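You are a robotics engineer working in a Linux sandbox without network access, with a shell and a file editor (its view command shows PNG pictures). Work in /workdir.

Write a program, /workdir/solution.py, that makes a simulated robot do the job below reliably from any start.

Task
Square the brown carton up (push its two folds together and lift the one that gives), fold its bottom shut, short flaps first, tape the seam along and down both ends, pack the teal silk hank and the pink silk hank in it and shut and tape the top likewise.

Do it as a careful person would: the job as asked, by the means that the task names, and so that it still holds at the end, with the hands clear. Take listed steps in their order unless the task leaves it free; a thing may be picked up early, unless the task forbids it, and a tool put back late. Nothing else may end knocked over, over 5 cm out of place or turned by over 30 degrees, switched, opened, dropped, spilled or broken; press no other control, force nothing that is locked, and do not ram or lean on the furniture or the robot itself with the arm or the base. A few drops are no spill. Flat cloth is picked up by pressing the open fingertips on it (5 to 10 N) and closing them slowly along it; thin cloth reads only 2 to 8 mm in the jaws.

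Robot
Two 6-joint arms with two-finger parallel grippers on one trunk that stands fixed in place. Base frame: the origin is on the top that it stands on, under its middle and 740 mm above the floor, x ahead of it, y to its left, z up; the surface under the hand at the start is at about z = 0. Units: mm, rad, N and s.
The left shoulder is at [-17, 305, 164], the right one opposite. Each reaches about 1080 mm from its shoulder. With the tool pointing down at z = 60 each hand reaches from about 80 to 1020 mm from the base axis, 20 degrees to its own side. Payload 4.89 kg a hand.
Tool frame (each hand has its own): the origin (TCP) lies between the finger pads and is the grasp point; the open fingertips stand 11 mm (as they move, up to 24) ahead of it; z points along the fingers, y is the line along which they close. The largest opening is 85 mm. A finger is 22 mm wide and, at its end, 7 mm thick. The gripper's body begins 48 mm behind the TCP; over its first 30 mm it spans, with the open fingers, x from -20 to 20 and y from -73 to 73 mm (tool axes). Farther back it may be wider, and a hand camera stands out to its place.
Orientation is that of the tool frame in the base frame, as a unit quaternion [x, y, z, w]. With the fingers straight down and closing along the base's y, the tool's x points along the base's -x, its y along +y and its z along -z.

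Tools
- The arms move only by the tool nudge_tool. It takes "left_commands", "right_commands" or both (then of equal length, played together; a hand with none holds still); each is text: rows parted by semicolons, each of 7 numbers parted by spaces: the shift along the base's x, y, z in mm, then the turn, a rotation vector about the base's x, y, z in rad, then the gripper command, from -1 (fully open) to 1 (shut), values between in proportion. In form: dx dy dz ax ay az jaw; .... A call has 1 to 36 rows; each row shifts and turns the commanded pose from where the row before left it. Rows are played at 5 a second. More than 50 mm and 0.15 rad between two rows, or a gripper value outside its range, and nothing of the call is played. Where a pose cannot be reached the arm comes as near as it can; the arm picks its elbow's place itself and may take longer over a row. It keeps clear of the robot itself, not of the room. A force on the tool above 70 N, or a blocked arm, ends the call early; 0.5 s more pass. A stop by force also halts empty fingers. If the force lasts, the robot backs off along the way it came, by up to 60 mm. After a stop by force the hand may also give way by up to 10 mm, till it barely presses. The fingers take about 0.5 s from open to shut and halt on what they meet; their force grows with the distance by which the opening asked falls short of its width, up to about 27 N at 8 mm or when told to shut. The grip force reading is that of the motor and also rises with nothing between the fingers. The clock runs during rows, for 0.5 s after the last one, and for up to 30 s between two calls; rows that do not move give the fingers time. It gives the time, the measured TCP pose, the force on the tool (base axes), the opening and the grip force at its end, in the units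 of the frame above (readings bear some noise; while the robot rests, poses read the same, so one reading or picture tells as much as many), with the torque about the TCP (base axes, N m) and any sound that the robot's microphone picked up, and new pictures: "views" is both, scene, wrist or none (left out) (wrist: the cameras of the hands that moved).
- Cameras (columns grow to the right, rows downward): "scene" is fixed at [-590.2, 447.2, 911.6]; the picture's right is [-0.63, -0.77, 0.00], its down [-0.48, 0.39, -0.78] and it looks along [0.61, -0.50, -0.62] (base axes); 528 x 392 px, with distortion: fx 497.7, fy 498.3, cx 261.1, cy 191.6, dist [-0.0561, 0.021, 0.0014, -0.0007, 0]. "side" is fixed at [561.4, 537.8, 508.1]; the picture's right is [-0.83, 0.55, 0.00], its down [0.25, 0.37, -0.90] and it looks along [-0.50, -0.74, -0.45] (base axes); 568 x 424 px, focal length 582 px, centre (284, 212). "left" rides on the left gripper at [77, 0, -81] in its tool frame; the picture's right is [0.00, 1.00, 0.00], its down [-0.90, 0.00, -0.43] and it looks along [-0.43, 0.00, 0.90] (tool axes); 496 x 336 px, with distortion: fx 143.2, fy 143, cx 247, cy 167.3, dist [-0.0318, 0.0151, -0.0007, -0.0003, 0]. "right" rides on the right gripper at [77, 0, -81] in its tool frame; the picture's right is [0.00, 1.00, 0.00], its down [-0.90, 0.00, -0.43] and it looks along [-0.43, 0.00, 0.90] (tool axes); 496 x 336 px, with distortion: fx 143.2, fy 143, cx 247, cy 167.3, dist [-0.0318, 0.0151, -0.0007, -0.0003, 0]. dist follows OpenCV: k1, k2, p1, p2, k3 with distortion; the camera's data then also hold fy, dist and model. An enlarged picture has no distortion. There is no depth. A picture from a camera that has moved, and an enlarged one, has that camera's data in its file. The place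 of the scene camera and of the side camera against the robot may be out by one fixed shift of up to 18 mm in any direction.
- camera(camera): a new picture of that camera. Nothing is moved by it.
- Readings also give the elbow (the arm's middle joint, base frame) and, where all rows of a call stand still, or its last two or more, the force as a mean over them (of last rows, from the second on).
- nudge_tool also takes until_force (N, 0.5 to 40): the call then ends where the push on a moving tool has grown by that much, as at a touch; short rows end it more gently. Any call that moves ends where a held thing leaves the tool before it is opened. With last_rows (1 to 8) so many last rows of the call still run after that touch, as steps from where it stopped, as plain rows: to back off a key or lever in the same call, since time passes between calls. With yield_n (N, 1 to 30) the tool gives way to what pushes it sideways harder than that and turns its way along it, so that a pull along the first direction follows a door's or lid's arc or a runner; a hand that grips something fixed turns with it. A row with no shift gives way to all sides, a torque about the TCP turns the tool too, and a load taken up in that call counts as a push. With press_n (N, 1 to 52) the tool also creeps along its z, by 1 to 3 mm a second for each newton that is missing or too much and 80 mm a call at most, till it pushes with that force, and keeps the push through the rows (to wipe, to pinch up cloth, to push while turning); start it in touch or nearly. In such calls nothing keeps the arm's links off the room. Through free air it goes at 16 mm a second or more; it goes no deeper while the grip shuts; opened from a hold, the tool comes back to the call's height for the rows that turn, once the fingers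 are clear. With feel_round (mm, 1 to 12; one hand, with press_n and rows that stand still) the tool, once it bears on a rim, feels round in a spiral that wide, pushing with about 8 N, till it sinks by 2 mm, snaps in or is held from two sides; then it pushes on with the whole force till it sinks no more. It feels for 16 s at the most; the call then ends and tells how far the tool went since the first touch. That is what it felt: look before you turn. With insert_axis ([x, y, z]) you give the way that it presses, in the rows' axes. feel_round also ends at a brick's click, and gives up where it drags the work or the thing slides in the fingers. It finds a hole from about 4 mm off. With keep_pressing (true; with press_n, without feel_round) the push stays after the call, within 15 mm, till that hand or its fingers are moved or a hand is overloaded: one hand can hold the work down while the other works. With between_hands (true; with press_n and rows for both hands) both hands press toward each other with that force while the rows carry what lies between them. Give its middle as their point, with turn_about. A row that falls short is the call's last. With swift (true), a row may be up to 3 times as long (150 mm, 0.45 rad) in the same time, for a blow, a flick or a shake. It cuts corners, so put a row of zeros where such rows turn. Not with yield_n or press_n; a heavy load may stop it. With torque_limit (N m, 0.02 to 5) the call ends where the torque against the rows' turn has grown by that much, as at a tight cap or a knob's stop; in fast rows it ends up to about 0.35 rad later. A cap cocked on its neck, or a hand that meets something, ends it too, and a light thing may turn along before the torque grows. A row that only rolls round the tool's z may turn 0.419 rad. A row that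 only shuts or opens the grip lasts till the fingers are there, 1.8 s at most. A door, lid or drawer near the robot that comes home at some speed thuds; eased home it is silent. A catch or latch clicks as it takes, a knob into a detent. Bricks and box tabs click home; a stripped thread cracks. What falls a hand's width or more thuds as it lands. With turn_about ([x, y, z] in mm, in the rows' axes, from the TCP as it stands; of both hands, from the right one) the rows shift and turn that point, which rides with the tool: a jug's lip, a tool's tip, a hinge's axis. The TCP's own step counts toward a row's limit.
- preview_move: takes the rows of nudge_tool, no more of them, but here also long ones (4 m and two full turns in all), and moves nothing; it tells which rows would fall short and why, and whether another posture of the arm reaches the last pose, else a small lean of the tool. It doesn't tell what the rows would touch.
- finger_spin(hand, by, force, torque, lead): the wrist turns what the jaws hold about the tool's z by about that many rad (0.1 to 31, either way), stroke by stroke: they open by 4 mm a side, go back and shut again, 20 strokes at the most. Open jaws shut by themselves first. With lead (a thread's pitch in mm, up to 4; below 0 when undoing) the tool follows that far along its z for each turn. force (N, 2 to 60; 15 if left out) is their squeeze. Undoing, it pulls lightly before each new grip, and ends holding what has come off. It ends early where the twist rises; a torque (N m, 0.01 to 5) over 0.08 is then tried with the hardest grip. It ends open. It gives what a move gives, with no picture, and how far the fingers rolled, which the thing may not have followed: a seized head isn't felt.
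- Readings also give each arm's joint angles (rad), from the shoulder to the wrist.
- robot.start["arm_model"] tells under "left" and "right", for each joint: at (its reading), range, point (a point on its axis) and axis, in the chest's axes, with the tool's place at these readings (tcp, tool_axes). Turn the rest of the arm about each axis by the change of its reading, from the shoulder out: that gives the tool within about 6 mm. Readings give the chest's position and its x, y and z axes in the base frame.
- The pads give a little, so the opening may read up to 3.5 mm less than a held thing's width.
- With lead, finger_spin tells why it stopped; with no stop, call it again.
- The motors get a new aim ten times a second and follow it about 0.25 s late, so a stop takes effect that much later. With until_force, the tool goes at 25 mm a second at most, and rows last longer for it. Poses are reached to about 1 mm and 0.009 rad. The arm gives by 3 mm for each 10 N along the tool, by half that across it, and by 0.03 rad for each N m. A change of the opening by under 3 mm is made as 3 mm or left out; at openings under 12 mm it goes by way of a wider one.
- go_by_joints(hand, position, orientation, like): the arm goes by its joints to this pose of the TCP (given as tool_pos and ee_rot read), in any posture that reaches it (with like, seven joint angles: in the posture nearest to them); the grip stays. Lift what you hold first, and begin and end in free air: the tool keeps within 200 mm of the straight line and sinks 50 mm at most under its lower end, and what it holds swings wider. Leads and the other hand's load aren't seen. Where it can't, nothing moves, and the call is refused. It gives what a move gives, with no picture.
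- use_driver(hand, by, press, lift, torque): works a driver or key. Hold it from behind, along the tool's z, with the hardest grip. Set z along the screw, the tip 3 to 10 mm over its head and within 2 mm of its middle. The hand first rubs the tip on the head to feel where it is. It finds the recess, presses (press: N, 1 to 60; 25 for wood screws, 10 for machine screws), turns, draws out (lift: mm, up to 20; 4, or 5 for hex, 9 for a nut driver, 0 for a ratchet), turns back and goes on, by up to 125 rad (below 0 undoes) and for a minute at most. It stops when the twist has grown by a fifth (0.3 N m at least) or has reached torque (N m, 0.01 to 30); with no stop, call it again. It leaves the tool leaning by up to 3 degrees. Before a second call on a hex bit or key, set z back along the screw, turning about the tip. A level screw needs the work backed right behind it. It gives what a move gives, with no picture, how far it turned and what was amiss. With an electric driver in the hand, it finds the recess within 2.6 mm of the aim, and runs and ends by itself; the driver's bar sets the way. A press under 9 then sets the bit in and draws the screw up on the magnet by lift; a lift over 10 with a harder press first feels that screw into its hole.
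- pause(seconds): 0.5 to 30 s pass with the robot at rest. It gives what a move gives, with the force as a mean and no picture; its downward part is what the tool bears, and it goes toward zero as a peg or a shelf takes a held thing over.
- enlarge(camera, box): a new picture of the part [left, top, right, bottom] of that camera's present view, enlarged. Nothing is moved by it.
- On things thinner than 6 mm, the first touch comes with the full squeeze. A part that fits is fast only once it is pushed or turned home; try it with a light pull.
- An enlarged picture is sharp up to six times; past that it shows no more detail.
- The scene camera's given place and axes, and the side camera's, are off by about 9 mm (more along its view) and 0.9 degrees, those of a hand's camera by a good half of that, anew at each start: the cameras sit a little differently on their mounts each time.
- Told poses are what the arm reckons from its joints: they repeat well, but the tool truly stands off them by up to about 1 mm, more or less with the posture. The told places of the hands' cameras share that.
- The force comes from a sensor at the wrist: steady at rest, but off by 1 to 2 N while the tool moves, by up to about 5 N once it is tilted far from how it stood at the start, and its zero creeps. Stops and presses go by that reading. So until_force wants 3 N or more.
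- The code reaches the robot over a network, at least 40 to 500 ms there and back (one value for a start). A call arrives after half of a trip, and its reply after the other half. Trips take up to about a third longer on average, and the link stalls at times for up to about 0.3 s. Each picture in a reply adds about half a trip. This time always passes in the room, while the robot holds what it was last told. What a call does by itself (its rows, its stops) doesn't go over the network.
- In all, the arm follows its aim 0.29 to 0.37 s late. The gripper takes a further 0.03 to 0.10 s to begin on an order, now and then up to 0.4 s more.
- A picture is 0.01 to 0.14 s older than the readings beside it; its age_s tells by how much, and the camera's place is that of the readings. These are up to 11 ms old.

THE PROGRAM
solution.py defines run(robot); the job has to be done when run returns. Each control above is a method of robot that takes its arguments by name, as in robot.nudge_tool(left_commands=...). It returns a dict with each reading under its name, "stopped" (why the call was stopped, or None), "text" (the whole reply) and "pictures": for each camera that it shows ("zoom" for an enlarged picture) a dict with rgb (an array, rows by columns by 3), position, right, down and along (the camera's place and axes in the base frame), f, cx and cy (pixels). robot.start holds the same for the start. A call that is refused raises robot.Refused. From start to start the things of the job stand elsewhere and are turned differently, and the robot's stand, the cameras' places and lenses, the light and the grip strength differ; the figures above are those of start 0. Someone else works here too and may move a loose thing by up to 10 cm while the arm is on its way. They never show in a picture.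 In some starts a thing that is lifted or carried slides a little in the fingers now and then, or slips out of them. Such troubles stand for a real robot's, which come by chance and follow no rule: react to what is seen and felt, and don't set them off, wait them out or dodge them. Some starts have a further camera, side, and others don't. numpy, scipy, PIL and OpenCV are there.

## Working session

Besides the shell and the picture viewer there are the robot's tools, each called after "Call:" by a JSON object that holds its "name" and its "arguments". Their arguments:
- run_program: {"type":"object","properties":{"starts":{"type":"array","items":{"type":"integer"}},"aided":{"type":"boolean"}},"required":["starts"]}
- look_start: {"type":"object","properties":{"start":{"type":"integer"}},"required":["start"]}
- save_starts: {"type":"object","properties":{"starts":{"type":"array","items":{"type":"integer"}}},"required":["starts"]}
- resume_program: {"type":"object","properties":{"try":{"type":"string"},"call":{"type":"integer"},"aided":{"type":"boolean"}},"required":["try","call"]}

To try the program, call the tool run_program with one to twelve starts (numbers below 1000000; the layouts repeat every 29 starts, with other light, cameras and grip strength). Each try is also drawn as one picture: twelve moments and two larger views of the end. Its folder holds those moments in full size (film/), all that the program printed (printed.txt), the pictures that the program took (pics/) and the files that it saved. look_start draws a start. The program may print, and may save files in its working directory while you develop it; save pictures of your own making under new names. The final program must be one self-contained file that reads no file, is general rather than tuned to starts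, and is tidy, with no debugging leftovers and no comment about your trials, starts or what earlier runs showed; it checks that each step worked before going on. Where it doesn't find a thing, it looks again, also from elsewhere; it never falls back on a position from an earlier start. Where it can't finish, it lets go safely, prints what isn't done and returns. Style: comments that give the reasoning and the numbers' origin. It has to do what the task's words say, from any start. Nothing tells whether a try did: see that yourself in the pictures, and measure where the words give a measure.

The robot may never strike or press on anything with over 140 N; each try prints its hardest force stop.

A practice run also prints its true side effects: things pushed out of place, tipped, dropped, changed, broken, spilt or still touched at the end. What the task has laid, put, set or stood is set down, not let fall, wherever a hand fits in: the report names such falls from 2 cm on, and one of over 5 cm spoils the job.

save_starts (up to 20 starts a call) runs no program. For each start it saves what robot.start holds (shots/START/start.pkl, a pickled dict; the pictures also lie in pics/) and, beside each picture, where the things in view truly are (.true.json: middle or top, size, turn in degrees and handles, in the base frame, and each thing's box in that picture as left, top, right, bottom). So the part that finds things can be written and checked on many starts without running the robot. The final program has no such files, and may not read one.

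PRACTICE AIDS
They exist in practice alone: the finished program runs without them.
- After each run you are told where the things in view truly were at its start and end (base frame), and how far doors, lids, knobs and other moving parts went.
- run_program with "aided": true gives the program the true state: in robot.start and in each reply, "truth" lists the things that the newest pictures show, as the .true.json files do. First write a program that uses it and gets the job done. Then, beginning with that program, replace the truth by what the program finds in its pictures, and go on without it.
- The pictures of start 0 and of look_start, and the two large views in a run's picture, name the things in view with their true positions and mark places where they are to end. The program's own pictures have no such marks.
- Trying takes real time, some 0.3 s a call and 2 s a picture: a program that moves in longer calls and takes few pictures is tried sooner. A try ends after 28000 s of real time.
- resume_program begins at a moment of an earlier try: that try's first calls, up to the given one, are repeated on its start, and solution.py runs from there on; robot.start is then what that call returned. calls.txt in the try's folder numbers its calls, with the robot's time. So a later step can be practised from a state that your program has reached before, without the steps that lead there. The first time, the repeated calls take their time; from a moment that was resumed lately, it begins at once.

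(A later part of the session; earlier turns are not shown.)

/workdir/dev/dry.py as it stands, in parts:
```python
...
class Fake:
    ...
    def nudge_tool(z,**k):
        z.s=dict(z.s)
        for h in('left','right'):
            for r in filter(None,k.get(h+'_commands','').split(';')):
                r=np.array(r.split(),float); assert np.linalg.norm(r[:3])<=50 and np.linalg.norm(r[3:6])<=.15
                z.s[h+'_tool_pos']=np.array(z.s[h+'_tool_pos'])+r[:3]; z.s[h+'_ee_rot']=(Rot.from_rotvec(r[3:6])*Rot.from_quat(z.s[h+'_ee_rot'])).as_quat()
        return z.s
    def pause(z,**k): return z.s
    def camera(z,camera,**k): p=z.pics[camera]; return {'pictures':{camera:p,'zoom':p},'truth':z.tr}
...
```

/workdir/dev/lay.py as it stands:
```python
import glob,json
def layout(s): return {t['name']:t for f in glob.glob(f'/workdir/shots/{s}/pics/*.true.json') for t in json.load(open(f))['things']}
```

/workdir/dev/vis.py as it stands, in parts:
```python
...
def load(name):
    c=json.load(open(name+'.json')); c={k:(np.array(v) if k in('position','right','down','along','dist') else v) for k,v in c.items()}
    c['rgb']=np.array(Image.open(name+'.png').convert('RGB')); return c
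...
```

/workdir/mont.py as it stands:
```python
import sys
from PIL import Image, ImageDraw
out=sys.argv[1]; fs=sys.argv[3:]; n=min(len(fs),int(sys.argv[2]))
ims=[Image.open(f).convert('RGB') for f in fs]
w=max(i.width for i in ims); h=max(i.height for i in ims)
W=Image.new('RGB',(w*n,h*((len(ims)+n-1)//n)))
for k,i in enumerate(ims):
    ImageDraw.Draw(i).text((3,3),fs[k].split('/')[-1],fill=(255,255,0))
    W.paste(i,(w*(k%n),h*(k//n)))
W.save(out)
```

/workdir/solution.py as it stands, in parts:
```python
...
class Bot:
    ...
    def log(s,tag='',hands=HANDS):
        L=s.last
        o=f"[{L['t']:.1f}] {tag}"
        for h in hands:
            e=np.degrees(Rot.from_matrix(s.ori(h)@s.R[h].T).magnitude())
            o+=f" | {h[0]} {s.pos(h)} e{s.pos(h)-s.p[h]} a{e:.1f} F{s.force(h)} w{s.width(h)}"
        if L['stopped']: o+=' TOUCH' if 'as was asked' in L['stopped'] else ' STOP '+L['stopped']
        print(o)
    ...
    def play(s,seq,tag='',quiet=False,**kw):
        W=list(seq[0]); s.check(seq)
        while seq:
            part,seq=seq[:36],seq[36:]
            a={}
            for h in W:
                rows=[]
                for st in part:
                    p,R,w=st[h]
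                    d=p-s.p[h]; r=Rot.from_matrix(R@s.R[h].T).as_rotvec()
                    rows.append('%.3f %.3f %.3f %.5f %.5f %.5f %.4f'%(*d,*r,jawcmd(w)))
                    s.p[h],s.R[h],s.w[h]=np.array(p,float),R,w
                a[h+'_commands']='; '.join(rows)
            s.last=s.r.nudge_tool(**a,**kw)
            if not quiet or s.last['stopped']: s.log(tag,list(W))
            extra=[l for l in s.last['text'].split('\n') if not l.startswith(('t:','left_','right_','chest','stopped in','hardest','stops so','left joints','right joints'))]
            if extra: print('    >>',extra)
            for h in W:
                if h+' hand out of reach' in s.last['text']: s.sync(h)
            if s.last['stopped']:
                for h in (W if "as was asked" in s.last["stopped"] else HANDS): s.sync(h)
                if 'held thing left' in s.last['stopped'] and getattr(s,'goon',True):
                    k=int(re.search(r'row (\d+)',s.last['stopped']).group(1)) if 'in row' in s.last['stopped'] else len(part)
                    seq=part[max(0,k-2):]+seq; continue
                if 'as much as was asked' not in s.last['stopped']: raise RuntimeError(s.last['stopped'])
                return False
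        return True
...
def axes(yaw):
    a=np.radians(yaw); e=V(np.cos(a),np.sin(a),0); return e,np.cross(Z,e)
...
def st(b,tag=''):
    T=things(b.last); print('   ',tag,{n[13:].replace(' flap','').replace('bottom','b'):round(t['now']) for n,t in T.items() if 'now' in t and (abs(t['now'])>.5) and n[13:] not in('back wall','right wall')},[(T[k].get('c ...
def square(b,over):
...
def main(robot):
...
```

View /workdir/start0/pics/000_scene.png

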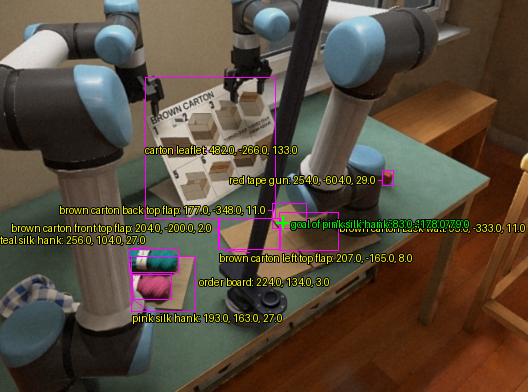

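```bash
cd /workdir/dev; python3 -c "
from lay import *
L=layout(0)
for n,t in L.items(): print(n,{k:v for k,v in t.items() if k not in('name','box')})
import pickle
s=pickle.load(open('/workdir/shots/0/start.pkl','rb')); print(s.keys()); print({k:v for k,v in s['pictures']['left'].items() if k!='rgb'})
for i in range(29):
    L=layout(i); o=str(i)
    for n in ('brown carton inside','carton leaflet','red tape gun','teal silk hank','pink silk hank','order board'):
        if n in L: t=L[n]; p=t.get('centre',t.get('top')); o+=' | %s %d %d %d'%(n.split()[-1 if 'hank' not in n else 0][:4],p[0],p[1],t['yaw'])
    print(o)
" | cut -c1-330; for r in 033 035 036 037; do echo "=== $r"; sed -n '/^def main/,$p' ../runs/${r}_start8/solution.py; done
```

```text
brown carton {'centre': [122.0, -185.0, 2.0], 'size': [220.0, 91.0, 4.0], 'yaw': -100.0, 'tilt': 0, 'foot_top_z': [0.0, 4.0]}
teal silk hank {'centre': [256.0, 104.0, 27.0], 'size': [130.0, 48.0, 42.0], 'yaw': -133.0, 'tilt': 0, 'foot_top_z': [6.0, 48.0]}
brown carton inside {'top': [83.0, -178.0, 79.0], 'size': [208.0, 138.0], 'yaw': -100.0}
pink silk hank {'centre': [193.0, 163.0, 27.0], 'size': [130.0, 48.0, 43.0], 'yaw': -133.0, 'tilt': 0, 'foot_top_z': [6.0, 49.0]}
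carton leaflet {'centre': [482.0, -266.0, 133.0], 'size': [420.0, 193.0, 265.0], 'yaw': -82.0, 'tilt': 0, 'foot_top_z': [0.0, 265.0]}
brown carton back top flap {'centre': [177.0, -348.0, 11.0], 'handles': [[207.0, -353.0, 11.0]], 'moves': 'turns', 'axis': [0.18, 0.98, 0.0], 'pivot': [140.0, -341.0, 11.0], 'now': 0.0, 'shut_open': [90.0, 0.0]}
brown carton front top flap {'centre': [204.0, -200.0, 2.0], 'handles': [[234.0, -206.0, 2.0]], 'moves': 'turns', 'axis': [-0.18, -0.98, 0.0], 'pivot': [167.0, -193.0, 2.0], 'now': 0.0, 'shut_open': [90.0, 0.0]}
red tape gun {'centre': [254.0, -604.0, 29.0], 'size': [307.0, 125.0, 58.0], 'yaw': 2.0, 'tilt': 0, 'foot_top_z': [0.0, 58.0], 'handles': [[161.0, -624.0, 29.0]]}
brown carton left top flap {'centre': [207.0, -165.0, 8.0], 'handles': [[236.0, -170.0, 8.0]], 'moves': 'turns', 'axis': [0.18, 0.98, -0.03], 'pivot': [169.0, -158.0, 8.0], 'now': 0.0, 'shut_open': [90.0, 0.0]}
order board {'centre': [224.0, 134.0, 3.0], 'size': [170.0, 200.0, 6.0], 'yaw': 137.0, 'tilt': 0, 'foot_top_z': [0.0, 6.0]}
brown carton back wall {'centre': [95.0, -333.0, 11.0], 'moves': 'turns', 'axis': [-0.98, 0.18, 0.0], 'pivot': [75.0, -441.0, 9.0], 'now': 178.0, 'shut_open': [90.0, 0.0]}
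dict_keys(['stopped', 'text', 't', 'left_tool_pos', 'left_ee_rot', 'left_wrist_force', 'left_wrist_torque', 'left_gripper_width', 'left_finger_force', 'left_joint angles', 'left_elbow', 'right_tool_pos', 'right_ee_rot', 'right_wrist_force', 'right_wrist_torque', 'right_gripper_width', 'right_finger_force', 'right_joint angles', 
{'position': array([397.6, -18.4, 371.7]), 'right': array([-0.0011,  1.    ,  0.002 ]), 'down': array([9.028e-01, 2.000e-04, 4.302e-01]), 'along': array([ 0.4302,  0.0022, -0.9028]), 'f': 143.2, 'cx': 247.0, 'cy': 167.3, 'fy': 143.0, 'dist': array([-0.0318,  0.0151, -0.0007, -0.0003,  0.    ]), 'model': 'radial', 'age_s': 0.023}
0 | insi 83 -178 -100 | leaf 482 -266 -82 | gun 254 -604 2 | teal 256 104 -133 | pink 193 163 -133 | boar 224 134 137
1 | insi 142 -186 -76 | leaf 468 -302 -84 | teal 229 68 -160 | pink 200 149 -160 | boar 214 108 110
2 | insi 124 -178 -84 | leaf 494 -242 -99 | gun 183 -546 -2 | teal 243 109 -79 | pink 159 92 -79
3 | insi 59 -213 -67 | leaf 474 -265 -91 | gun 159 -586 3 | teal 112 214 3 | pink 117 128 3
4 | insi 131 -117 -111 | leaf 503 -190 -106 | teal 232 165 -63 | pink 156 126 -63
5 | insi 75 -170 -90 | leaf 480 -200 -90 | gun 151 -570 0 | teal 240 187 -15 | pink 218 104 -15
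6 | insi 156 -224 -58 | leaf 497 -226 -76 | gun 223 -589 -1 | teal 250 120 -85 | pink 165 112 -85
7 | insi 113 -173 -121 | leaf 459 -284 -87 | teal 204 212 -11 | pink 188 128 -11
8 | insi 168 -72 -95 | leaf 504 -201 -94 | teal 187 208 5 | pink 195 123 5
9 | insi 82 -200 -107 | leaf 468 -204 -85 | gun 254 -590 18 | teal 118 52 88 | pink 204 50 88 | boar 161 51 -2
10 | insi 80 -156 -108 | leaf 493 -213 -84 | gun 179 -578 7 | teal 200 147 -96 | pink 115 156 -96
11 | insi 143 -124 -78 | leaf 481 -208 -87 | teal 189 113 152 | pink 228 190 152 | boar 209 151 62
12 | insi 88 -192 -110 | leaf 482 -243 -80 | gun 252 -590 13 | teal 181 130 92 | pink 267 133 92 | boar 224 132 2
13 | insi 134 -222 -67 | leaf 501 -257 -85 | gun 192 -554 -1 | teal 195 33 -178 | pink 192 119 -178 | boar 193 76 92
14 | insi 75 -170 -90 | leaf 480 -200 -90 | gun 151 -570 0 | teal 124 77 94 | pink 210 83 94 | boar 167 80 4
15 | insi 117 -165 -90 | leaf 503 -250 -84 | teal 259 170 -43 | pink 200 107 -43 | boar 230 138 -133
16 | insi 94 -175 -93 | leaf 454 -209 -96 | gun 219 -596 11 | teal 248 129 -75 | pink 165 106 -75 | boar 206 118 -165
17 | insi 79 -156 -111 | leaf 490 -206 -86 | gun 228 -606 2 | teal 244 153 -73 | pink 162 128 -73
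18 | insi 113 -200 -70 | leaf 475 -203 -83 | gun 178 -561 7 | teal 228 84 3 | pink 232 -2 3
19 | insi 134 -189 -123 | leaf 488 -194 -88 | teal 252 123 -61 | pink 176 82 -61 | boar 214 102 -151
20 | insi 98 -187 -83 | leaf 501 -244 -108 | gun 202 -604 -6 | teal 231 94 -125 | pink 160 144 -125 | boar 196 119 145
21 | insi 149 -147 -83 | leaf 463 -268 -80 | teal 179 101 107 | pink 262 126 107
22 | insi 132 -156 -84 | leaf 501 -192 -91 | teal 165 100 119 | pink 240 141 119
23 | insi 66 -208 -91 | leaf 459 -255 -84 | gun 200 -591 -3 | teal 192 159 33 | pink 238 86 33
24 | insi 148 -176 -81 | leaf 458 -186 -90 | gun 115 -617 10 | teal 233 33 -173 | pink 223 119 -173 | boar 228 76 97
25 | insi 116 -176 -85 | leaf 482 -247 -78 | gun 137 -580 11 | teal 233 85 -91 | pink 147 87 -91
26 | insi 114 -114 -108 | leaf 495 -242 -89 | teal 143 122 86 | pink 229 116 86 | boar 186 119 -4
27 | insi 105 -156 -93 | leaf 466 -305 -99 | gun 146 -565 -9 | teal 189 101 -1 | pink 188 15 -1 | boar 188 58 -91
28 | insi 126 -182 -79 | leaf 462 -276 -92 | gun 181 -573 5 | teal 78 205 2 | pink 81 119 2
=== 033
def main(robot):
    global GR,GP
    b=Bot(robot); c=V(419,-98,0); e,t=axes(-75); d=-e; top=168.5
    g=things(robot.start)['red tape gun']; GR=frame(-Z+X*np.tan(np.radians(43.5)),X)
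    G=b.ori('right')@GR.T; GP=G.T@(b.pos('right')-g['centre'])-V(141,-50,0); print(GP,G.T@(V(*g['handles'][0])-g['centre']))
    b.move(left=(b.p['left']-Z*8,),hold=2); st(b)
    P=lambda s,z,th=-30:gunpose(c+d*s+Z*(top+z),d,th)
    b.move(right=[P(-150,0),P(-140,-45)],hold=3); F0=b.force('right')
    def rep(tag,pic=True):
        print(tag,'F(d,w,z)',V(*[(b.force('right')-F0)@a for a in (d,np.cross(Z,d),Z)]),b.width('right'))
        if pic:
            b.n+=1; b.zoom('scene','a%d'%b.n,c-d*80+Z*160,110); st(b)
    b.move(right=P(-110,-45),step=2,until_force=3); rep('touch',0)
    s0=(b.p['right']-P(0,0)[0])@d; print(s0)
    b.move(right=P(s0+8,-45),hold=3); rep('press')
    for z in (-35,-20,-5): b.move(right=P(s0+8,z),step=5,hold=2,quiet=1); rep(z,z==-5)
    b.move(right=[P(s0+20.5-12.5*np.cos(a),-5+12.5*np.sin(a)) for a in np.radians([20,40,60,90])],hold=2,quiet=1); rep('corner')
    for s in (-90,-60,-20): b.move(right=P(s,8),step=8,hold=2,quiet=1); rep(s,s>-70)
    b.pic('right','a9')
=== 035
def main(robot):
    b=Bot(robot); b.pic('left'); T=things(b.lastpic).get('brown carton inside',{'top':[420,-98,0],'yaw':-76}); c=flat(T['top']); e,t=axes(T['yaw'])
    b.travel(**clamp(c+Z*250,e,0,45))
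    b.move(**clamp(c+Z*122,e,0,25),quiet=1)
    b.move(**clamp(c+Z*122,e,0,-4),step=5,hold=2); st(b,'clamped')
    b.move(**both([clamp(c+(TC-c)*k+Z*(122+z),axes(T['yaw']+(TY-T['yaw'])*k)[0],0,-4) for k,z in [(0,8)]+[(k,8) for k in np.linspace(.1,1,10)]+[(1,0)]]),step=20,hold=2); st(b,'turned')
    b.move(**clamp(TC+Z*122,TE,0,8),step=3,quiet=1); b.move(**clamp(TC+Z*270,TE,0,20),quiet=1); st(b,'free')
    b.travel(right=(V(400,-450,300),down(0),70),left=hold(TC,TE,169,20,110))
    b.pic('right'); getgun(b,things(b.lastpic).get('red tape gun',{'centre':[126,-575,0],'yaw':-4}))
    b.move(left=hold(TC,TE,169,20,50),quiet=1)
    b.move(left=hold(TC,TE,169,20,-2),step=6,hold=2); st(b,'held')
    b.move(left=hold(TC,TE,169,20,-5),step=6,hold=2); st(b,'held')
    b.pic('left','a1')
=== 036
def main(robot):
    b=Bot(robot); b.pic('scene'); T=things(b.lastpic).get('brown carton inside',{'top':[441,-91,0],'yaw':-65}); c=flat(T['top']); e,t=axes(T['yaw'])
    b.travel(**cl(c+Z*250,e,0,45))
    b.move(**cl(c+Z*122,e,0,25),quiet=1)
    b.move(**cl(c+Z*122,e,0,-4),step=5,hold=2); st(b,'clamped')
    b.move(**both([cl(c+(TC-c)*k+Z*(122+z),axes(T['yaw']+(TY-T['yaw'])*k)[0],0,-4) for k,z in [(0,8)]+[(k,8) for k in np.linspace(.1,1,10)]+[(1,0)]]),step=20,hold=2); st(b,'turned')
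    b.move(**cl(TC+Z*122,TE,0,8),step=3,quiet=1); b.move(**cl(TC+Z*270,TE,0,20),quiet=1); st(b,'free')
    b.travel(right=(V(400,-450,300),down(0),70),left=hold(TC,TE,169,20,110))
    b.pic('right'); getgun(b,things(b.lastpic).get('red tape gun',{'centre':[126,-575,0],'yaw':-4}))
    b.move(left=hold(TC,TE,169,20,50),quiet=1)
    b.move(left=hold(TC,TE,169,20,-2),step=6,hold=2); st(b,'held')
    b.move(left=hold(TC,TE,169,20,-5),step=6,hold=2); st(b,'held')
    b.pic('left','a1')
=== 037
def main(robot):
    b=Bot(robot); b.pic('scene'); T=things(b.lastpic).get('brown carton inside',{'top':[420,-98,0],'yaw':-75}); c=flat(T['top']); e,t=axes(T['yaw'])
    b.log(); b.truth(['carton'],b.lastpic); b.move(left=(flat(b.p['left'])+Z*300,),right=(flat(b.p['right'])+Z*300,));st(b)
    b.travel(**cl(c+Z*300,e,0,45));st(b)
    b.move(**cl(c+Z*122,e,0,25),quiet=1)
    b.move(**cl(c+Z*122,e,0,-4),step=5,hold=2); st(b,'clamped')
    b.move(**both([cl(c+(TC-c)*k+Z*(122+z),axes(T['yaw']+(TY-T['yaw'])*k)[0],0,-4) for k,z in [(0,8)]+[(k,8) for k in np.linspace(.1,1,10)]+[(1,0)]]),step=20,hold=2); st(b,'turned')
    b.move(**cl(TC+Z*122,TE,0,8),step=3,quiet=1); b.move(**cl(TC+Z*270,TE,0,20),quiet=1); st(b,'free')
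    b.travel(right=(V(400,-450,300),down(0),70),left=hold(TC,TE,169,20,110))
    b.pic('right'); getgun(b,things(b.lastpic).get('red tape gun',{'centre':[126,-575,0],'yaw':-4}))
    b.move(left=hold(TC,TE,169,20,50),quiet=1)
    b.move(left=hold(TC,TE,169,20,-2),step=6,hold=2); st(b,'held')
    b.move(left=hold(TC,TE,169,20,-5),step=6,hold=2); st(b,'held')
    b.pic('left','a1')
```

```bash
mkdir -p /workdir/src; cd /workdir/src; cat > p1_base.py <<'EOF'
"""Makes up a flat carton, tapes its bottom, packs two silk hanks and tapes the top.

Units are mm, N and degrees, in the robot's base frame. Sizes of things were measured on the
things themselves; where they lie is always taken from the hand cameras.
"""
import re
from collections import namedtuple

import cv2
import numpy as np
from scipy.optimize import least_squares
from scipy.spatial.transform import Rotation

# ----------------------------------------------------------------------------------------------
# Geometry
# ----------------------------------------------------------------------------------------------

X, Y, Z = np.eye(3)
HANDS = ("left", "right")


class Trouble(Exception):
    """A step did not work."""


class Dropped(Trouble):
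    """What a hand carried has slipped out of it."""


class Pose(namedtuple("Pose", "p R w")):
    """A hand's TCP, its axes (as columns) and its opening."""

    def by(self, shift):
        return Pose(self.p + shift, self.R, self.w)

    def at_height(self, z):
        return Pose(level(self.p) + z * Z, self.R, self.w)

    def open(self, w):
        return Pose(self.p, self.R, w)


def vec(*values):
    return np.array(values, float)


def norm(v):
    return float(np.linalg.norm(v))


def unit(v):
    return np.asarray(v, float) / norm(v)


def level(p):
    """The point of the table under p."""
    return vec(p[0], p[1], 0)


def sin(degrees):
    return np.sin(np.radians(degrees))


def cos(degrees):
    return np.cos(np.radians(degrees))


def wrap(degrees, period=360):
    return (degrees + period / 2) % period - period / 2


def turn(axis, degrees):
    return Rotation.from_rotvec(unit(axis) * np.radians(degrees)).as_matrix()


def turn_between(before, after):
    """The rotation vector (rad) that takes one set of axes to the other."""
    return Rotation.from_matrix(after @ before.T).as_rotvec()


def heading(yaw):
    """The level direction at this yaw, and the one to its left."""
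    return vec(cos(yaw), sin(yaw), 0), vec(-sin(yaw), cos(yaw), 0)


def yaw_of(v):
    return float(np.degrees(np.arctan2(v[1], v[0])))


def frame(z, x):
    """Tool axes with the fingers along z and the camera's side as near to x as can be."""
    z = unit(z)
    x = unit(x - (x @ z) * z)
    return np.column_stack([x, np.cross(z, x), z])


def leaning(toward, degrees, camera_side):
    """Tool axes with the fingers pointing down and by so many degrees toward a level direction."""
    return frame(-Z * cos(degrees) + toward * sin(degrees), camera_side)


def tip_length(w):
    """How far the fingertips stand ahead of the TCP: 23 shut, 10 open, on a circle's arc between."""
    return 10 + 13 * np.sqrt(max(0.0, 1 - (w / 88) ** 2))


def tip_drop(R, w):
    """How far the lowest corner of the fingertips (22 x 7 each) lies under the TCP."""
    return max(-(R @ vec(x, y, tip_length(w) + 1))[2] for x in (-11, 11) for y in (-w / 2 - 7, w / 2 + 7))


# ----------------------------------------------------------------------------------------------
# The arms
# ----------------------------------------------------------------------------------------------

# Link lengths, joint ranges and the right arm's foot are those of robot.start["arm_model"];
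# the left arm is its mirror image.
FOOT = vec(60, -420, 164)
MIRROR = np.diag([1.0, -1.0, 1.0])
JOINT_MIN = vec(-2.967, -1.658, 0.035, -1.152, -2.967, -3.054)
JOINT_MAX = vec(2.967, 1.955, 2.862, 4.765, 2.967, 3.054)
FLANGE = np.array([[-1.0, 0, 0], [0, 0, 1], [0, 1, 0]])


def about(axis, angle):
    """A turn by angle (rad) about the x, y or z axis (0, 1, 2)."""
    i, j = (axis + 1) % 3, (axis + 2) % 3
    R = np.eye(3)
    R[i, i] = R[j, j] = np.cos(angle)
    R[j, i], R[i, j] = np.sin(angle), -np.sin(angle)
    return R


def forward(hand, q):
    """The corners of an arm's skeleton from its foot to the TCP, and the tool's axes."""
    swing = about(2, q[0])
    upper = swing @ about(1, q[1])
    fore = upper @ about(1, q[2])
    wrist = fore @ about(1, -q[3])
    R = wrist @ about(0, -q[4]) @ about(1, q[5]) @ FLANGE
    side = swing[:, 1]
    points = np.cumsum([FOOT, 138 * side, 425 * upper[:, 2], -131 * side, 392 * fore[:, 2], 127 * side,
                        100 * wrist[:, 0], 242 * R[:, 2]], axis=0)
    return (points @ MIRROR, MIRROR @ R @ MIRROR) if hand == "left" else (points, R)


def inverse(hand, pose):
    """The joint angles for a pose in the posture that the arms start in, or None if there are none."""
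    p, R = (MIRROR @ pose.p, MIRROR @ pose.R @ MIRROR) if hand == "left" else pose[:2]
    wrist = p - 242 * R[:, 2] - FOOT
    out = np.hypot(wrist[0], wrist[1])
    if out < 135:
        return None
    q1 = wrap(np.arctan2(wrist[1], wrist[0]) - np.arcsin(134 / out), 2 * np.pi)
    rest = about(2, -q1) @ R @ FLANGE.T
    pitch = np.arctan2(-rest[0, 1], -rest[2, 1])
    reach = about(2, -q1) @ wrist - 100 * about(1, pitch)[:, 0]
    bend = (reach[0] ** 2 + reach[2] ** 2 - 425 ** 2 - 392 ** 2) / (2 * 425 * 392)
    if abs(bend) > 1:
        return None
    q3 = np.arccos(bend)
    q2 = np.arctan2(reach[0], reach[2]) - np.arctan2(392 * np.sin(q3), 425 + 392 * bend)
    q = vec(q1, q2, q3, (q2 + q3 - pitch + 1.33) % (2 * np.pi) - 1.33,
            np.arccos(np.clip(rest[1, 1], -1, 1)), np.arctan2(-rest[1, 0], rest[1, 2]))
    return q if joint_room(q) > 0.02 else None


def joint_room(q):
    return min((q - JOINT_MIN).min(), (JOINT_MAX - q).min())


def arm_rods(hand, q, w):
    """The arm as rods with round ends, rows of (end, end, radius): foot, shoulder, upper arm,
    elbow, forearm, three for the wrist and gripper, the camera, and two for each finger."""
    (foot, shoulder, elbow, fore, w0, w1, w2, tcp), R = forward(hand, q)
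    side, x, y, z = unit(shoulder - foot), *R.T
    rods = [(foot - 130 * Z, foot + 30 * Z, 66), (foot, shoulder + 20 * side, 62), (shoulder, elbow, 50),
            (elbow + 20 * side, fore, 60), (fore, w0, 42), (w0 - 15 * side, w1, 42),
            (w1 - 20 * unit(w2 - w1), w2, 42), (w2 - 20 * z, tcp - 105 * z, 40),
            (tcp + 40 * x - 105 * z, tcp + 85 * x - 97 * z, 22)]
    for s in (-y, y):
        rods += [(tcp + s * (w / 2 + 12) - 32 * z, tcp + 45 * s - 70 * z, 19),
                 (tcp + s * (w / 2 + 4) + (tip_length(w) - 8) * z, tcp + s * (w / 2 + 6) - 20 * z, 9)]
    return np.array([np.r_[a, b, r] for a, b, r in rods])


def rod_points(rods, count=21):
    along = np.linspace(0, 1, count)[None, :, None]
    points = rods[:, None, :3] * (1 - along) + rods[:, None, 3:6] * along
    return points.reshape(-1, 3), np.repeat(rods[:, 6], count)


def rod_gap(rods, others):
    """The least distance between two sets of rods."""
    points, radii = rod_points(rods)
    span = others[:, 3:6] - others[:, :3]
    offset = points[:, None] - others[:, :3]
    along = np.clip((offset * span).sum(2) / ((span * span).sum(1) + 1e-9), 0, 1)
    return (np.linalg.norm(offset - along[..., None] * span, axis=2) - others[:, 6] - radii[:, None]).min()


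# The fixed surroundings: the table's edges, the wall behind it and the post between the arms.
TABLE_MIN, TABLE_MAX = vec(-60, -900), vec(740, 510)
POST = np.array([[0, 0, 0, 0, 0, 1200, 35.0]])


def room(hand, pose, obstacles=POST):
    """How much room (mm) an arm has in this pose: to the wall, the table, itself and the given
    rods. Nearness to a joint's end or to the stretched wrist counts as lack of room too."""
    q = inverse(hand, pose)
    if q is None:
        return -1000.0
    rods = arm_rods(hand, q, pose.w)
    return min(230 * joint_room(q), 170 * (q[4] - 0.26),
               (TABLE_MAX[0] + 2 - rods[:, [0, 3]].max(1) - rods[:, 6]).min(),
               (rods[1:9][:, [2, 5]].min(1) - rods[1:9, 6]).min(),
               rod_gap(rods[5:], rods[:3]), rod_gap(rods[7:], rods[4:5]), rod_gap(rods[2:], obstacles))


class Arms:
    """Turns waypoints into rows for nudge_tool and keeps track of what the hands were told."""

    def __init__(self, robot):
        self.robot = robot
        self.reading = robot.pause(seconds=0.5)
        self.told = {hand: self.pose(hand) for hand in HANDS}
        self.least_opening = {}  # for a hand that carries something: below this, it is gone
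        self.heard = ""

    def pose(self, hand):
        return Pose(np.array(self.reading[hand + "_tool_pos"], float),
                    Rotation.from_quat(self.reading[hand + "_ee_rot"]).as_matrix(),
                    min(85.0, self.reading[hand + "_gripper_width"]))

    def force(self, hand):
        return np.array(self.reading[hand + "_wrist_force"], float)

    def rods(self, hand):
        q = np.delete(self.reading[hand + "_joint angles"], 2)  # the third reading is a dummy
        return arm_rods(hand, q, self.pose(hand).w)

    def move(self, left=None, right=None, step=30.0, swing=0.12, rest=0, **options):
        """Goes straight through the waypoints, both hands in step, by at most step (mm) and swing
        (rad) a row, then rests so many rows. Returns False where until_force ended it."""
        return self.play(self.rows(self.straight, left, right, step, swing, rest), **options)

    def travel(self, left=None, right=None, step=45.0):
        """Goes through free air by the joints, which never winds the wrist up to its stop."""
        rows = self.rows(self.by_joints, left, right, step, 0.145, 2)
        self.play(rows)
        # A stop leaves the robot's aim about 1.5 mm off what it reads; at rest in the air they agree.
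        self.adopt(rows[0])

    def rows(self, between, left, right, step, swing, rest=0, start=None):
        ways = {hand: [way] if isinstance(way, Pose) else list(way)
                for hand, way in zip(HANDS, (left, right)) if way is not None}
        rows, last = [], {hand: (start or self.told)[hand] for hand in ways}
        for k in range(max(map(len, ways.values()))):
            goal = {hand: way[min(k, len(way) - 1)] for hand, way in ways.items()}
            count = 1
            while True:
                part = [{hand: between(hand, last[hand], goal[hand], i / count) for hand in ways}
                        for i in range(count + 1)]
                excess = max(max(norm(b[hand].p - a[hand].p) / step, norm(turn_between(a[hand].R, b[hand].R)) / swing)
                             for a, b in zip(part, part[1:]) for hand in ways)
                if excess < 1.001:
                    break
                count = max(count + 1, int(count * excess))
            rows, last = rows + part[1:], goal
        return rows + [last] * rest

    @staticmethod
    def straight(hand, a, b, k):
        R = Rotation.from_rotvec(k * turn_between(a.R, b.R)).as_matrix() @ a.R
        return Pose(a.p + k * (b.p - a.p), R, a.w + k * (b.w - a.w))

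    @staticmethod
    def by_joints(hand, a, b, k):
        qa, qb = inverse(hand, a), inverse(hand, b)
        if qa is None or qb is None:
            raise Trouble(f"the {hand} hand cannot reach {np.round(b.p)}")
        points, R = forward(hand, qa + k * (qb - qa))
        return Pose(points[-1], R, a.w + k * (b.w - a.w))

    def adopt(self, hands):
        """Takes the measured pose as the one from which the next rows count."""
        for hand in hands:
            self.told[hand] = self.pose(hand).open(self.told[hand].w)

    def play(self, rows, **options):
        for row in rows:
            for hand, pose in row.items():
                if inverse(hand, pose) is None:
                    raise Trouble(f"the {hand} hand cannot reach {np.round(pose.p)}")
        while rows:
            part, rows = rows[:36], rows[36:]
            commands = {hand + "_commands": "; ".join(self.row_text(hand, row.get(hand, self.told[hand])) for row in part)
                        for hand in HANDS if any(hand in row for row in part)}
            self.reading = self.robot.nudge_tool(**commands, **options)
            text, stop = self.reading["text"], self.reading["stopped"]
            self.heard += " ".join(re.findall(r"heard:.*", text))
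            self.adopt(hand for hand in HANDS if f"{hand} hand out of reach" in text)
            wanted = dict(self.told)
            touched = bool(stop) and "as was asked" in stop
            if stop:
                self.adopt(part[0] if touched else HANDS)
            self.check_loads()
            if touched:
                return False
            if stop and "held thing left" not in stop:
                raise Trouble(f"the robot stopped: {stop}")
            if stop:
                # Fingers that only pressed on something give this stop as they lift off. It
                # slackens both hands, so both are sent on to where they were meant to be.
                row = re.search(r"row (\d+)", stop)
                todo = part[max(0, int(row.group(1)) - 2) if row else -1:] + rows
                first = {**wanted, **todo[0]}
                rows = self.rows(self.straight, first["left"], first["right"], 30, 0.12) + todo[1:]
        return True

    def row_text(self, hand, pose):
        last, self.told[hand] = self.told[hand], pose
        numbers = (*(pose.p - last.p), *turn_between(last.R, pose.R), np.clip(1 - pose.w / 42.5, -1, 1))
        return "%.3f %.3f %.3f %.5f %.5f %.5f %.4f" % numbers

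    def check_loads(self):
        for hand, least in list(self.least_opening.items()):
            if self.pose(hand).w < least:
                del self.least_opening[hand]
                raise Dropped(f"the {hand} hand lost what it held")
EOF
cat > dev.py <<'EOF'


# ================= DEV ONLY =================
import json as _json, pickle as _pickle, traceback as _tb, sys as _sys
from PIL import Image as _Image
np.set_printoptions(suppress=True, precision=1, linewidth=200)
class Spy:
    """robot proxy: saves pictures with truth, remembers the truth"""
    def __init__(s,r):
        s._r=r; s.start=r.start; s.Refused=r.Refused; s.n=0; s.T={}; s.read={}; s.calls=0; s.tag=''; s.fresh={}; s.note(r.start)
    def note(s,o):
        if o.get('truth'): s.fresh={t['name']:t for t in o['truth']}; s.T.update(s.fresh)
        if 'left_tool_pos' in o: s.read={k:v for k,v in o.items() if k.startswith(('left_','right_')) or k=='t'}
    def __getattr__(s,name):
        f=getattr(s._r,name)
        def g(**k):
            o=f(**k); s.note(o); s.calls+=1
            if name in('camera','enlarge') and not DRY:
                p=list(o['pictures'].values())[0]; s.n+=1; nm='v%03d_%s_%s'%(s.n,k['camera'][0],s.tag)
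                _Image.fromarray(p['rgb']).save(nm+'.png',compress_level=1)
                _json.dump({a:b for a,b in p.items() if a!='rgb'}|{'truth':o.get('truth'),'read':s.read,'hand':k['camera'],'call':s.calls},open(nm+'.json','w'),default=lambda o:o.tolist())
            if name=='nudge_tool':
                ex=[l for l in o['text'].split('\n') if not l.startswith(('t:','left_','right_','chest','stopped in','hardest','stops so','left joints','right joints'))]
                st=o['stopped']
                if st and 'as was asked' not in st: print('    stop#%d'%s.calls,st[:90])
                ex=[l[:110] for l in ex if not l.startswith('stopped')]
                if ex: print('    >>#%d'%s.calls,ex)
            return o
        return g
DRY=False
def st(tag=''):
    T=SPY.fresh
    print('  [%d %.0fs]'%(SPY.calls,SPY.read.get('t',0)),tag,' '.join('%s=%d'%(''.join(w[0] for w in n[13:].split()).replace('f','F',n.startswith('brown carton front')),round(t['now'])) for n,t in T.items() if 'now' in t and abs(t['now'])>.5 and n[13:] not in('back wall','right wall')),
          *[(k.split()[-1][:3] if 'hank' not in k else k[:4],*[int(v) for v in T[k].get('centre',T[k].get('top'))],int(T[k]['yaw']),T[k].get('tilt')) for k in('brown carton inside',)+WATCH if k in T])
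WATCH=()
def fr(arms,tag=''):
    print('   ',tag,*['%s e%s F%s w%.1f'%(h[0],arms.pose(h).p-arms.told[h].p,arms.force(h),arms.pose(h).w) for h in HANDS])
def snap(name,centre,radius,cam=None):
    if DRY: return
    P=SPY.start.get('pictures',{})
    cam=cam or 'scene'
    if not hasattr(SPY,'cams') or 'cams' not in SPY.__dict__: SPY.__dict__['cams']={}
    if cam not in SPY.cams: SPY.cams[cam]=P[cam] if cam in P else SPY._r.camera(camera=cam)['pictures'][cam]; SPY.calls+=cam not in P
    c=SPY.cams[cam]; d=np.asarray(centre,float)-c['position']; z=d@c['along']
    u=c['cx']+c['f']*(d@c['right'])/z; v=c['cy']+c['f']*(d@c['down'])/z; r=c['f']*radius/z; H,W=c['rgb'].shape[:2]
    o=SPY._r.enlarge(camera=cam,box=[int(b) for b in(max(0,u-r*1.3),max(0,v-r),min(W,u+r*1.3),min(H,v+r))]); SPY.note(o); SPY.calls+=1
    _Image.fromarray(o['pictures']['zoom']['rgb']).save('a%03d_%s.png'%(SPY.calls,name))
Spy.cams=None
_play=Arms.play
_NAMES='foot sh up el fo w0 w1 w2 cam k f k f'.split()
def _checked(s,rows,**k):
    worst={}; cur=dict(s.told)
    for i,row in enumerate(rows):
        cur.update(row)
        if i%2 and i<len(rows)-1: continue
        Rd={}
        for h in HANDS:
            q=inverse(h,cur[h])
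            if q is None: worst[h+'ik']=(-1,cur[h].p); continue
            r=Rd[h]=arm_rods(h,q,cur[h].w)
            if h not in row: continue
            for key,v in(('wall',(742-r[:,[0,3]].max(1)-r[:,6]).min()-5),('ward',(725-r[:,[1,4]].max(1)-r[:,6]).min()),('self',min(rod_gap(r[5:],r[:3]),rod_gap(r[7:],r[4:5]))),('post',rod_gap(r[2:],POST)),('sing',np.degrees(q[4])),('table',(r[1:9][:,[2,5]].min(1)-r[1:9,6]).min())):
                if v<10 and v<worst.get(h+key,(99,))[0]: worst[h+key]=(round(v),cur[h].p.round())
        if len(Rd)==2:
            g=rod_gap(Rd['left'][2:],Rd['right'][2:])
            if g<10 and g<worst.get('arms',(99,))[0]:
                worst['arms']=(round(g),min((rod_gap(Rd['left'][a:a+1],Rd['right'][b:b+1]),_NAMES[a],_NAMES[b]) for a in range(2,13) for b in range(2,13))[1:],i)
    if worst: print('    !!',[f.name for f in _tb.extract_stack()[-5:-2]],worst)
    return _play(s,rows,**k)
def run(robot):
    global SPY,DRY
    DRY=type(robot).__name__=='Fake'
    if DRY: Arms.play=_checked
    SPY=Spy(robot)
    try: main(SPY)
    except Exception: print(_tb.format_exc()[-900:])
    finally:
        if not DRY: _pickle.dump((SPY.read,SPY.T),open('last.pkl','wb'))
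        print((' '*150+'\n')*22)
EOF
cat > mk <<'EOF'
#!/bin/bash
cd /workdir/src; cat "$@" > ../solution.py; python3 -m py_compile ../solution.py
EOF
chmod +x mk; cp ../dev/show .
cat > /tmp/t1.py <<'EOF'
exec(open('/workdir/src/p1_base.py').read())
np.set_printoptions(suppress=True, precision=1, linewidth=200)
# candidate survey poses for the right hand
for p in (vec(330,-380,380),vec(350,-330,400),vec(380,-450,380)):
  print(p)
  for yaw in range(-180,180,30):
    o=[]
    for lean in (-30,0,25):
        e,t=heading(yaw)
        R=leaning(-e,lean,e)   # camera on side e, fingers lean away from camera
        o.append(round(room('right',Pose(p,R,85))))
    q=inverse('right',Pose(p,leaning(-e,0,e),85))
    print(yaw,o,None if q is None else np.degrees(q[5]).round(),end=' | ')
  print()
EOF
python3 /tmp/t1.py
```

```text
[ 330. -380.  380.]
-180 [79, 80, 50] -21.0 | -150 [63, 80, -28] -51.0 | -120 [50, 80, 5] -81.0 | -90 [61, 80, 54] -111.0 | -60 [69, 80, 78] -141.0 | -30 [41, 16, -1000] -171.0 | 0 [4, 64, 34] 159.0 | 30 [-47, 80, 76] 129.0 | 60 [-1, 80, 73] 99.0 | 90 [56, 80, 71] 69.0 | 120 [77, 80, 73] 39.0 | 150 [80, 80, 79] 9.0 | 
[ 350. -330.  400.]
-180 [80, 80, 79] -9.0 | -150 [69, 80, 75] -39.0 | -120 [53, 80, 63] -69.0 | -90 [53, 80, 75] -99.0 | -60 [68, 80, 77] -129.0 | -30 [76, 64, 36] -159.0 | 0 [37, 16, -1000] 171.0 | 30 [52, 80, 78] 141.0 | 60 [38, 80, 74] 111.0 | 90 [74, 80, 71] 81.0 | 120 [76, 80, 72] 51.0 | 150 [79, 80, 77] 21.0 | 
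[ 380. -450.  380.]
-180 [78, 80, 8] -30.0 | -150 [58, 80, 14] -60.0 | -120 [49, 80, 62] -90.0 | -90 [67, 80, 76] -120.0 | -60 [73, 80, 61] -150.0 | -30 [-1000, -1000, -1000] None | 0 [-19, 80, 63] 150.0 | 30 [8, 80, 75] 120.0 | 60 [67, 80, 71] 90.0 | 90 [76, 80, 71] 60.0 | 120 [78, 80, 75] 30.0 | 150 [80, 80, 80] 0.0 | 
```

```bash
cd /workdir/src; cat > e.py <<'EOF'
SURVEY=[((420,-380,380),180,20),((380,-330,450),150,-30),((350,-420,370),90,0),((330,-350,420),40,-10),((380,-400,360),180,-10),((330,-330,400),-105,-10)]
def main(robot):
    a=Arms(robot)
    a.move(*[a.told[h].at_height(380) for h in HANDS])
    for p,side,lean in SURVEY:
        e=heading(side)[0]; r=Pose(vec(*p),leaning(-e,lean,e),85); l=Pose(MIRROR@r.p-Y*170,MIRROR@r.R@MIRROR,85)
        a.travel(l,r)
        for h in HANDS: robot.tag='cal'; robot.camera(camera=h)
EOF
cat > dry.py <<'EOF'
import pickle,sys,runpy,numpy as np,glob,json,os
from scipy.spatial.transform import Rotation as Rot
s=sys.argv[1]
os.makedirs('/tmp/dry',exist_ok=True); os.chdir('/tmp/dry')
G=runpy.run_path('/workdir/solution.py')
class Fake:
    Refused=ValueError
    def __init__(z):
        z.start=pickle.load(open(f'/workdir/shots/{s}/start.pkl','rb'))
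        z.start['truth']=list({t['name']:t for f in glob.glob(f'/workdir/shots/{s}/pics/*.true.json') for t in json.load(open(f))['things']}.values())
        z.pics=z.start['pictures']; z.tr=z.start['truth']; z.s=dict(z.start)
        if len(sys.argv)>2:
            d=glob.glob(f'/workdir/runs/{sys.argv[2]}*')[0]; r,T=pickle.load(open(d+'/last.pkl','rb')); z.s.update(r); z.tr=z.s['truth']=list(T.values()); z.start=z.s
        z.s['text']='t:'; z.s['stopped']=None
    def nudge_tool(z,**k):
        z.s=dict(z.s)
        for h in('left','right'):
            n=0
            for r in filter(None,k.get(h+'_commands','').split(';')):
                m=3 if k.get('swift') else 1
                r=np.array(r.split(),float); assert np.linalg.norm(r[:3])<=50*m and np.linalg.norm(r[3:6])<=.15*m; n+=1
                z.s[h+'_tool_pos']=np.array(z.s[h+'_tool_pos'])+r[:3]; z.s[h+'_ee_rot']=(Rot.from_rotvec(r[3:6])*Rot.from_quat(z.s[h+'_ee_rot'])).as_quat(); z.s[h+'_gripper_width']=max(22,42.5*(1-r[6]))
            if n:
                N=n; q=G['inverse'](h,G['Pose'](z.s[h+'_tool_pos'],Rot.from_quat(z.s[h+'_ee_rot']).as_matrix(),0)); z.s[h+'_joint angles']=np.insert(q,2,0)
        z.s['t']+=N*.2+.8
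        return z.s
    def pause(z,**k): return z.s
    def camera(z,camera,**k): p=z.pics[camera]; return {'pictures':{camera:p,'zoom':p},'truth':z.tr}
    enlarge=camera
G['run'](Fake())
EOF
cat > dr <<'EOF'
#!/bin/bash
cd /workdir/src; python3 dry.py "$@" 2>&1| grep -v '^ *$' | cut -c1-220; echo dry done
EOF
chmod +x dr; ./mk p1_base.py dev.py e.py; for s in 0 3 9 17; do ./dr $s; done
```

```text
dry done
dry done
dry done
dry done
```

Call:
{"name": "run_program", "arguments": {"starts": [4,3,19,27], "aided": true}}

```text
start 4: the program ran to its end; ended at 22 s after 20 calls; force stops 0; side effects: none; picture: runs/050_start4/film.png
truly, at the start (base frame, mm): brown carton middle [168.0, -131.0, 2.0], turned -111.0 degrees; teal silk hank middle [232.0, 165.0, 27.0], turned -63.0 degrees; brown carton inside top [131.0, -117.0, 79.0], turned -111.0 degrees; pink silk hank middle [156.0, 126.0, 27.0], turned -63.0 degrees; carton leaflet middle [503.0, -190.0, 133.0], turned -106.0 degrees; blue towel middle [290.0, 366.0, 26.0], its own corners [[234.0, 280.0, 9.0], [267.0, 335.0, 1.0], [325.0, 450.0, 1.0], [230.0, 330.0, 14.0]], 16% lying open; brown carton back top flap middle [192.0, -301.0, 11.0], turned to 0.0 degrees (shut 90.0, open 0.0); brown carton front top flap middle [246.0, -161.0, 2.0], turned to 0.0 degrees (shut 90.0, open 0.0); brown carton left top flap middle [255.0, -127.0, 8.0], turned to 0.0 degrees (shut 90.0, open 0.0)
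truly, at the end (base frame, mm): brown carton middle [168.0, -131.0, 2.0], turned -111.0 degrees; teal silk hank middle [232.0, 165.0, 27.0], turned -63.0 degrees; brown carton inside top [131.0, -117.0, 79.0], turned -111.0 degrees; pink silk hank middle [156.0, 126.0, 27.0], turned -63.0 degrees; carton leaflet middle [503.0, -190.0, 133.0], turned -106.0 degrees; brown carton back top flap middle [192.0, -301.0, 11.0], turned to 0.0 degrees (shut 90.0, open 0.0); order board middle [194.0, 145.0, 3.0], turned -153.0 degrees; blue towel middle [290.0, 366.0, 26.0], its own corners [[234.0, 280.0, 9.0], [267.0, 335.0, 1.0], [325.0, 450.0, 1.0], [230.0, 330.0, 14.0]], 16% lying open; brown carton front top flap middle [246.0, -161.0, 2.0], turned to 0.0 degrees (shut 90.0, open 0.0); brown carton left top flap middle [255.0, -127.0, 8.0], turned to 0.0 degrees (shut 90.0, open 0.0); brown carton back wall middle [114.0, -271.0, 11.0], turned to 178.0 degrees (shut 90.0, open 0.0)
truly, parts that move: brown carton back top flap turns from 90 (shut) to 0 (open) degrees: 0 at the start, 0 to 0 on the way, 0 at the end; brown carton front top flap turns from 90 (shut) to 0 (open) degrees: 0 at the start, 0 to 0 on the way, 0 at the end; brown carton left top flap turns from 90 (shut) to 0 (open) degrees: 0 at the start, 0 to 0 on the way, 0 at the end; brown carton back wall turns from 90 (shut) to 0 (open) degrees: 178 at the start, 178 to 178 on the way, 178 at the end

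start 3: the program ran to its end; ended at 25 s after 20 calls; force stops 0; side effects: none; picture: runs/050_start3/film.png
truly, at the start (base frame, mm): brown carton middle [95.0, -197.0, 2.0], turned -67.0 degrees; teal silk hank middle [112.0, 214.0, 27.0], turned 3.0 degrees; brown carton inside top [59.0, -213.0, 79.0], turned -67.0 degrees; pink silk hank middle [117.0, 128.0, 27.0], turned 3.0 degrees; carton leaflet middle [474.0, -265.0, 133.0], turned -91.0 degrees; red tape gun middle [159.0, -586.0, 29.0], turned 3.0 degrees; brown carton left top flap middle [155.0, -134.0, 8.0], turned to 0.0 degrees (shut 90.0, open 0.0); brown carton front top flap middle [172.0, -164.0, 2.0], turned to 0.0 degrees (shut 90.0, open 0.0)
truly, at the end (base frame, mm): brown carton middle [95.0, -197.0, 2.0], turned -67.0 degrees; teal silk hank middle [112.0, 214.0, 27.0], turned 3.0 degrees; brown carton inside top [59.0, -213.0, 79.0], turned -67.0 degrees; pink silk hank middle [117.0, 128.0, 27.0], turned 3.0 degrees; carton leaflet middle [474.0, -265.0, 133.0], turned -91.0 degrees; brown carton back top flap middle [231.0, -302.0, 11.0], turned to 0.0 degrees (shut 90.0, open 0.0); brown carton back wall middle [154.0, -335.0, 11.0], turned to 178.0 degrees (shut 90.0, open 0.0); blue towel middle [290.0, 366.0, 26.0], its own corners [[234.0, 280.0, 9.0], [267.0, 335.0, 1.0], [325.0, 450.0, 1.0], [230.0, 330.0, 14.0]], 16% lying open
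truly, parts that move: brown carton left top flap turns from 90 (shut) to 0 (open) degrees: 0 at the start, 0 to 0 on the way, 0 at the end; brown carton front top flap turns from 90 (shut) to 0 (open) degrees: 0 at the start, 0 to 0 on the way, 0 at the end; brown carton right top flap turns from 90 (shut) to 0 (open) degrees: -0 at the start, -0 to -0 on the way, -0 at the end; brown carton back top flap turns from 90 (shut) to 0 (open) degrees: 0 at the start, 0 to 0 on the way, 0 at the end; brown carton back wall turns from 90 (shut) to 0 (open) degrees: 178 at the start, 178 to 178 on the way, 178 at the end

start 19: the program ran to its end; ended at 25 s after 20 calls; force stops 0; side effects: none; picture: runs/050_start19/film.png
truly, at the start (base frame, mm): brown carton middle [167.0, -210.0, 2.0], turned -123.0 degrees; teal silk hank middle [252.0, 123.0, 27.0], turned -61.0 degrees; brown carton inside top [134.0, -189.0, 79.0], turned -123.0 degrees; pink silk hank middle [176.0, 82.0, 27.0], turned -61.0 degrees; carton leaflet middle [488.0, -194.0, 133.0], turned -88.0 degrees; order board middle [214.0, 102.0, 3.0], turned -151.0 degrees; brown carton left top flap middle [254.0, -223.0, 8.0], turned to 0.0 degrees (shut 90.0, open 0.0); brown carton left wall middle [186.0, -180.0, 8.0], turned to 2.0 degrees (shut 90.0, open 0.0); brown carton front top flap middle [238.0, -255.0, 2.0], turned to 0.0 degrees (shut 90.0, open 0.0)
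truly, at the end (base frame, mm): brown carton middle [167.0, -210.0, 2.0], turned -123.0 degrees; teal silk hank middle [252.0, 123.0, 27.0], turned -61.0 degrees; brown carton inside top [134.0, -189.0, 79.0], turned -123.0 degrees; pink silk hank middle [176.0, 82.0, 27.0], turned -61.0 degrees; carton leaflet middle [488.0, -194.0, 133.0], turned -88.0 degrees; brown carton left top flap middle [254.0, -223.0, 8.0], turned to 0.0 degrees (shut 90.0, open 0.0); brown carton front top flap middle [238.0, -255.0, 2.0], turned to 0.0 degrees (shut 90.0, open 0.0); order board middle [214.0, 102.0, 3.0], turned -151.0 degrees; brown carton back top flap middle [157.0, -382.0, 11.0], turned to 0.0 degrees (shut 90.0, open 0.0); blue towel middle [290.0, 366.0, 26.0], its own corners [[234.0, 280.0, 9.0], [267.0, 335.0, 1.0], [325.0, 450.0, 1.0], [230.0, 330.0, 14.0]], 16% lying open; brown carton left wall middle [186.0, -180.0, 8.0], turned to 2.0 degrees (shut 90.0, open 0.0)
truly, parts that move: brown carton left top flap turns from 90 (shut) to 0 (open) degrees: 0 at the start, 0 to 0 on the way, 0 at the end; brown carton left wall turns from 90 (shut) to 0 (open) degrees: 2 at the start, 2 to 2 on the way, 2 at the end; brown carton front top flap turns from 90 (shut) to 0 (open) degrees: 0 at the start, 0 to 0 on the way, 0 at the end; left window sash turns from 0 (shut) to 80 (open) degrees: 0 at the start, 0 to 0 on the way, 0 at the end; brown carton back top flap turns from 90 (shut) to 0 (open) degrees: 0 at the start, 0 to 0 on the way, 0 at the end

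start 27: the program ran to its end; ended at 27 s after 20 calls; force stops 0; side effects: none; picture: runs/050_start27/film.png
truly, at the start (base frame, mm): teal silk hank middle [189.0, 101.0, 27.0], turned -1.0 degrees; brown carton inside top [105.0, -156.0, 79.0], turned -93.0 degrees; pink silk hank middle [188.0, 15.0, 27.0], turned -1.0 degrees; carton leaflet middle [466.0, -305.0, 133.0], turned -99.0 degrees; red tape gun middle [146.0, -565.0, 29.0], turned -9.0 degrees; brown carton right top flap middle [215.0, -346.0, 4.0], turned to -0.0 degrees (shut 90.0, open 0.0); brown carton back top flap middle [221.0, -311.0, 11.0], turned to 0.0 degrees (shut 90.0, open 0.0); brown carton left top flap middle [226.0, -126.0, 8.0], turned to 0.0 degrees (shut 90.0, open 0.0); order board middle [188.0, 58.0, 3.0], turned -91.0 degrees
truly, at the end (base frame, mm): teal silk hank middle [189.0, 101.0, 27.0], turned -1.0 degrees; brown carton inside top [105.0, -156.0, 79.0], turned -93.0 degrees; pink silk hank middle [188.0, 15.0, 27.0], turned -1.0 degrees; carton leaflet middle [466.0, -305.0, 133.0], turned -99.0 degrees; brown carton back top flap middle [221.0, -311.0, 11.0], turned to 0.0 degrees (shut 90.0, open 0.0); blue towel middle [290.0, 366.0, 26.0], its own corners [[234.0, 280.0, 9.0], [267.0, 335.0, 1.0], [325.0, 450.0, 1.0], [230.0, 330.0, 14.0]], 16% lying open; order board middle [188.0, 58.0, 3.0], turned -91.0 degrees; brown carton back wall middle [137.0, -307.0, 11.0], turned to 178.0 degrees (shut 90.0, open 0.0); brown carton front top flap middle [228.0, -162.0, 2.0], turned to 0.0 degrees (shut 90.0, open 0.0)
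truly, parts that move: brown carton right top flap turns from 90 (shut) to 0 (open) degrees: -0 at the start, -0 to -0 on the way, -0 at the end; brown carton back top flap turns from 90 (shut) to 0 (open) degrees: 0 at the start, 0 to 0 on the way, 0 at the end; brown carton left top flap turns from 90 (shut) to 0 (open) degrees: 0 at the start, 0 to 0 on the way, 0 at the end; brown carton back wall turns from 90 (shut) to 0 (open) degrees: 178 at the start, 178 to 178 on the way, 178 at the end; brown carton front top flap turns from 90 (shut) to 0 (open) degrees: 0 at the start, 0 to 0 on the way, 0 at the end
```

```bash
cd /workdir; python3 mont.py /tmp/m.png 4 runs/050_start3/v*.png
```

```text
(no output)
```

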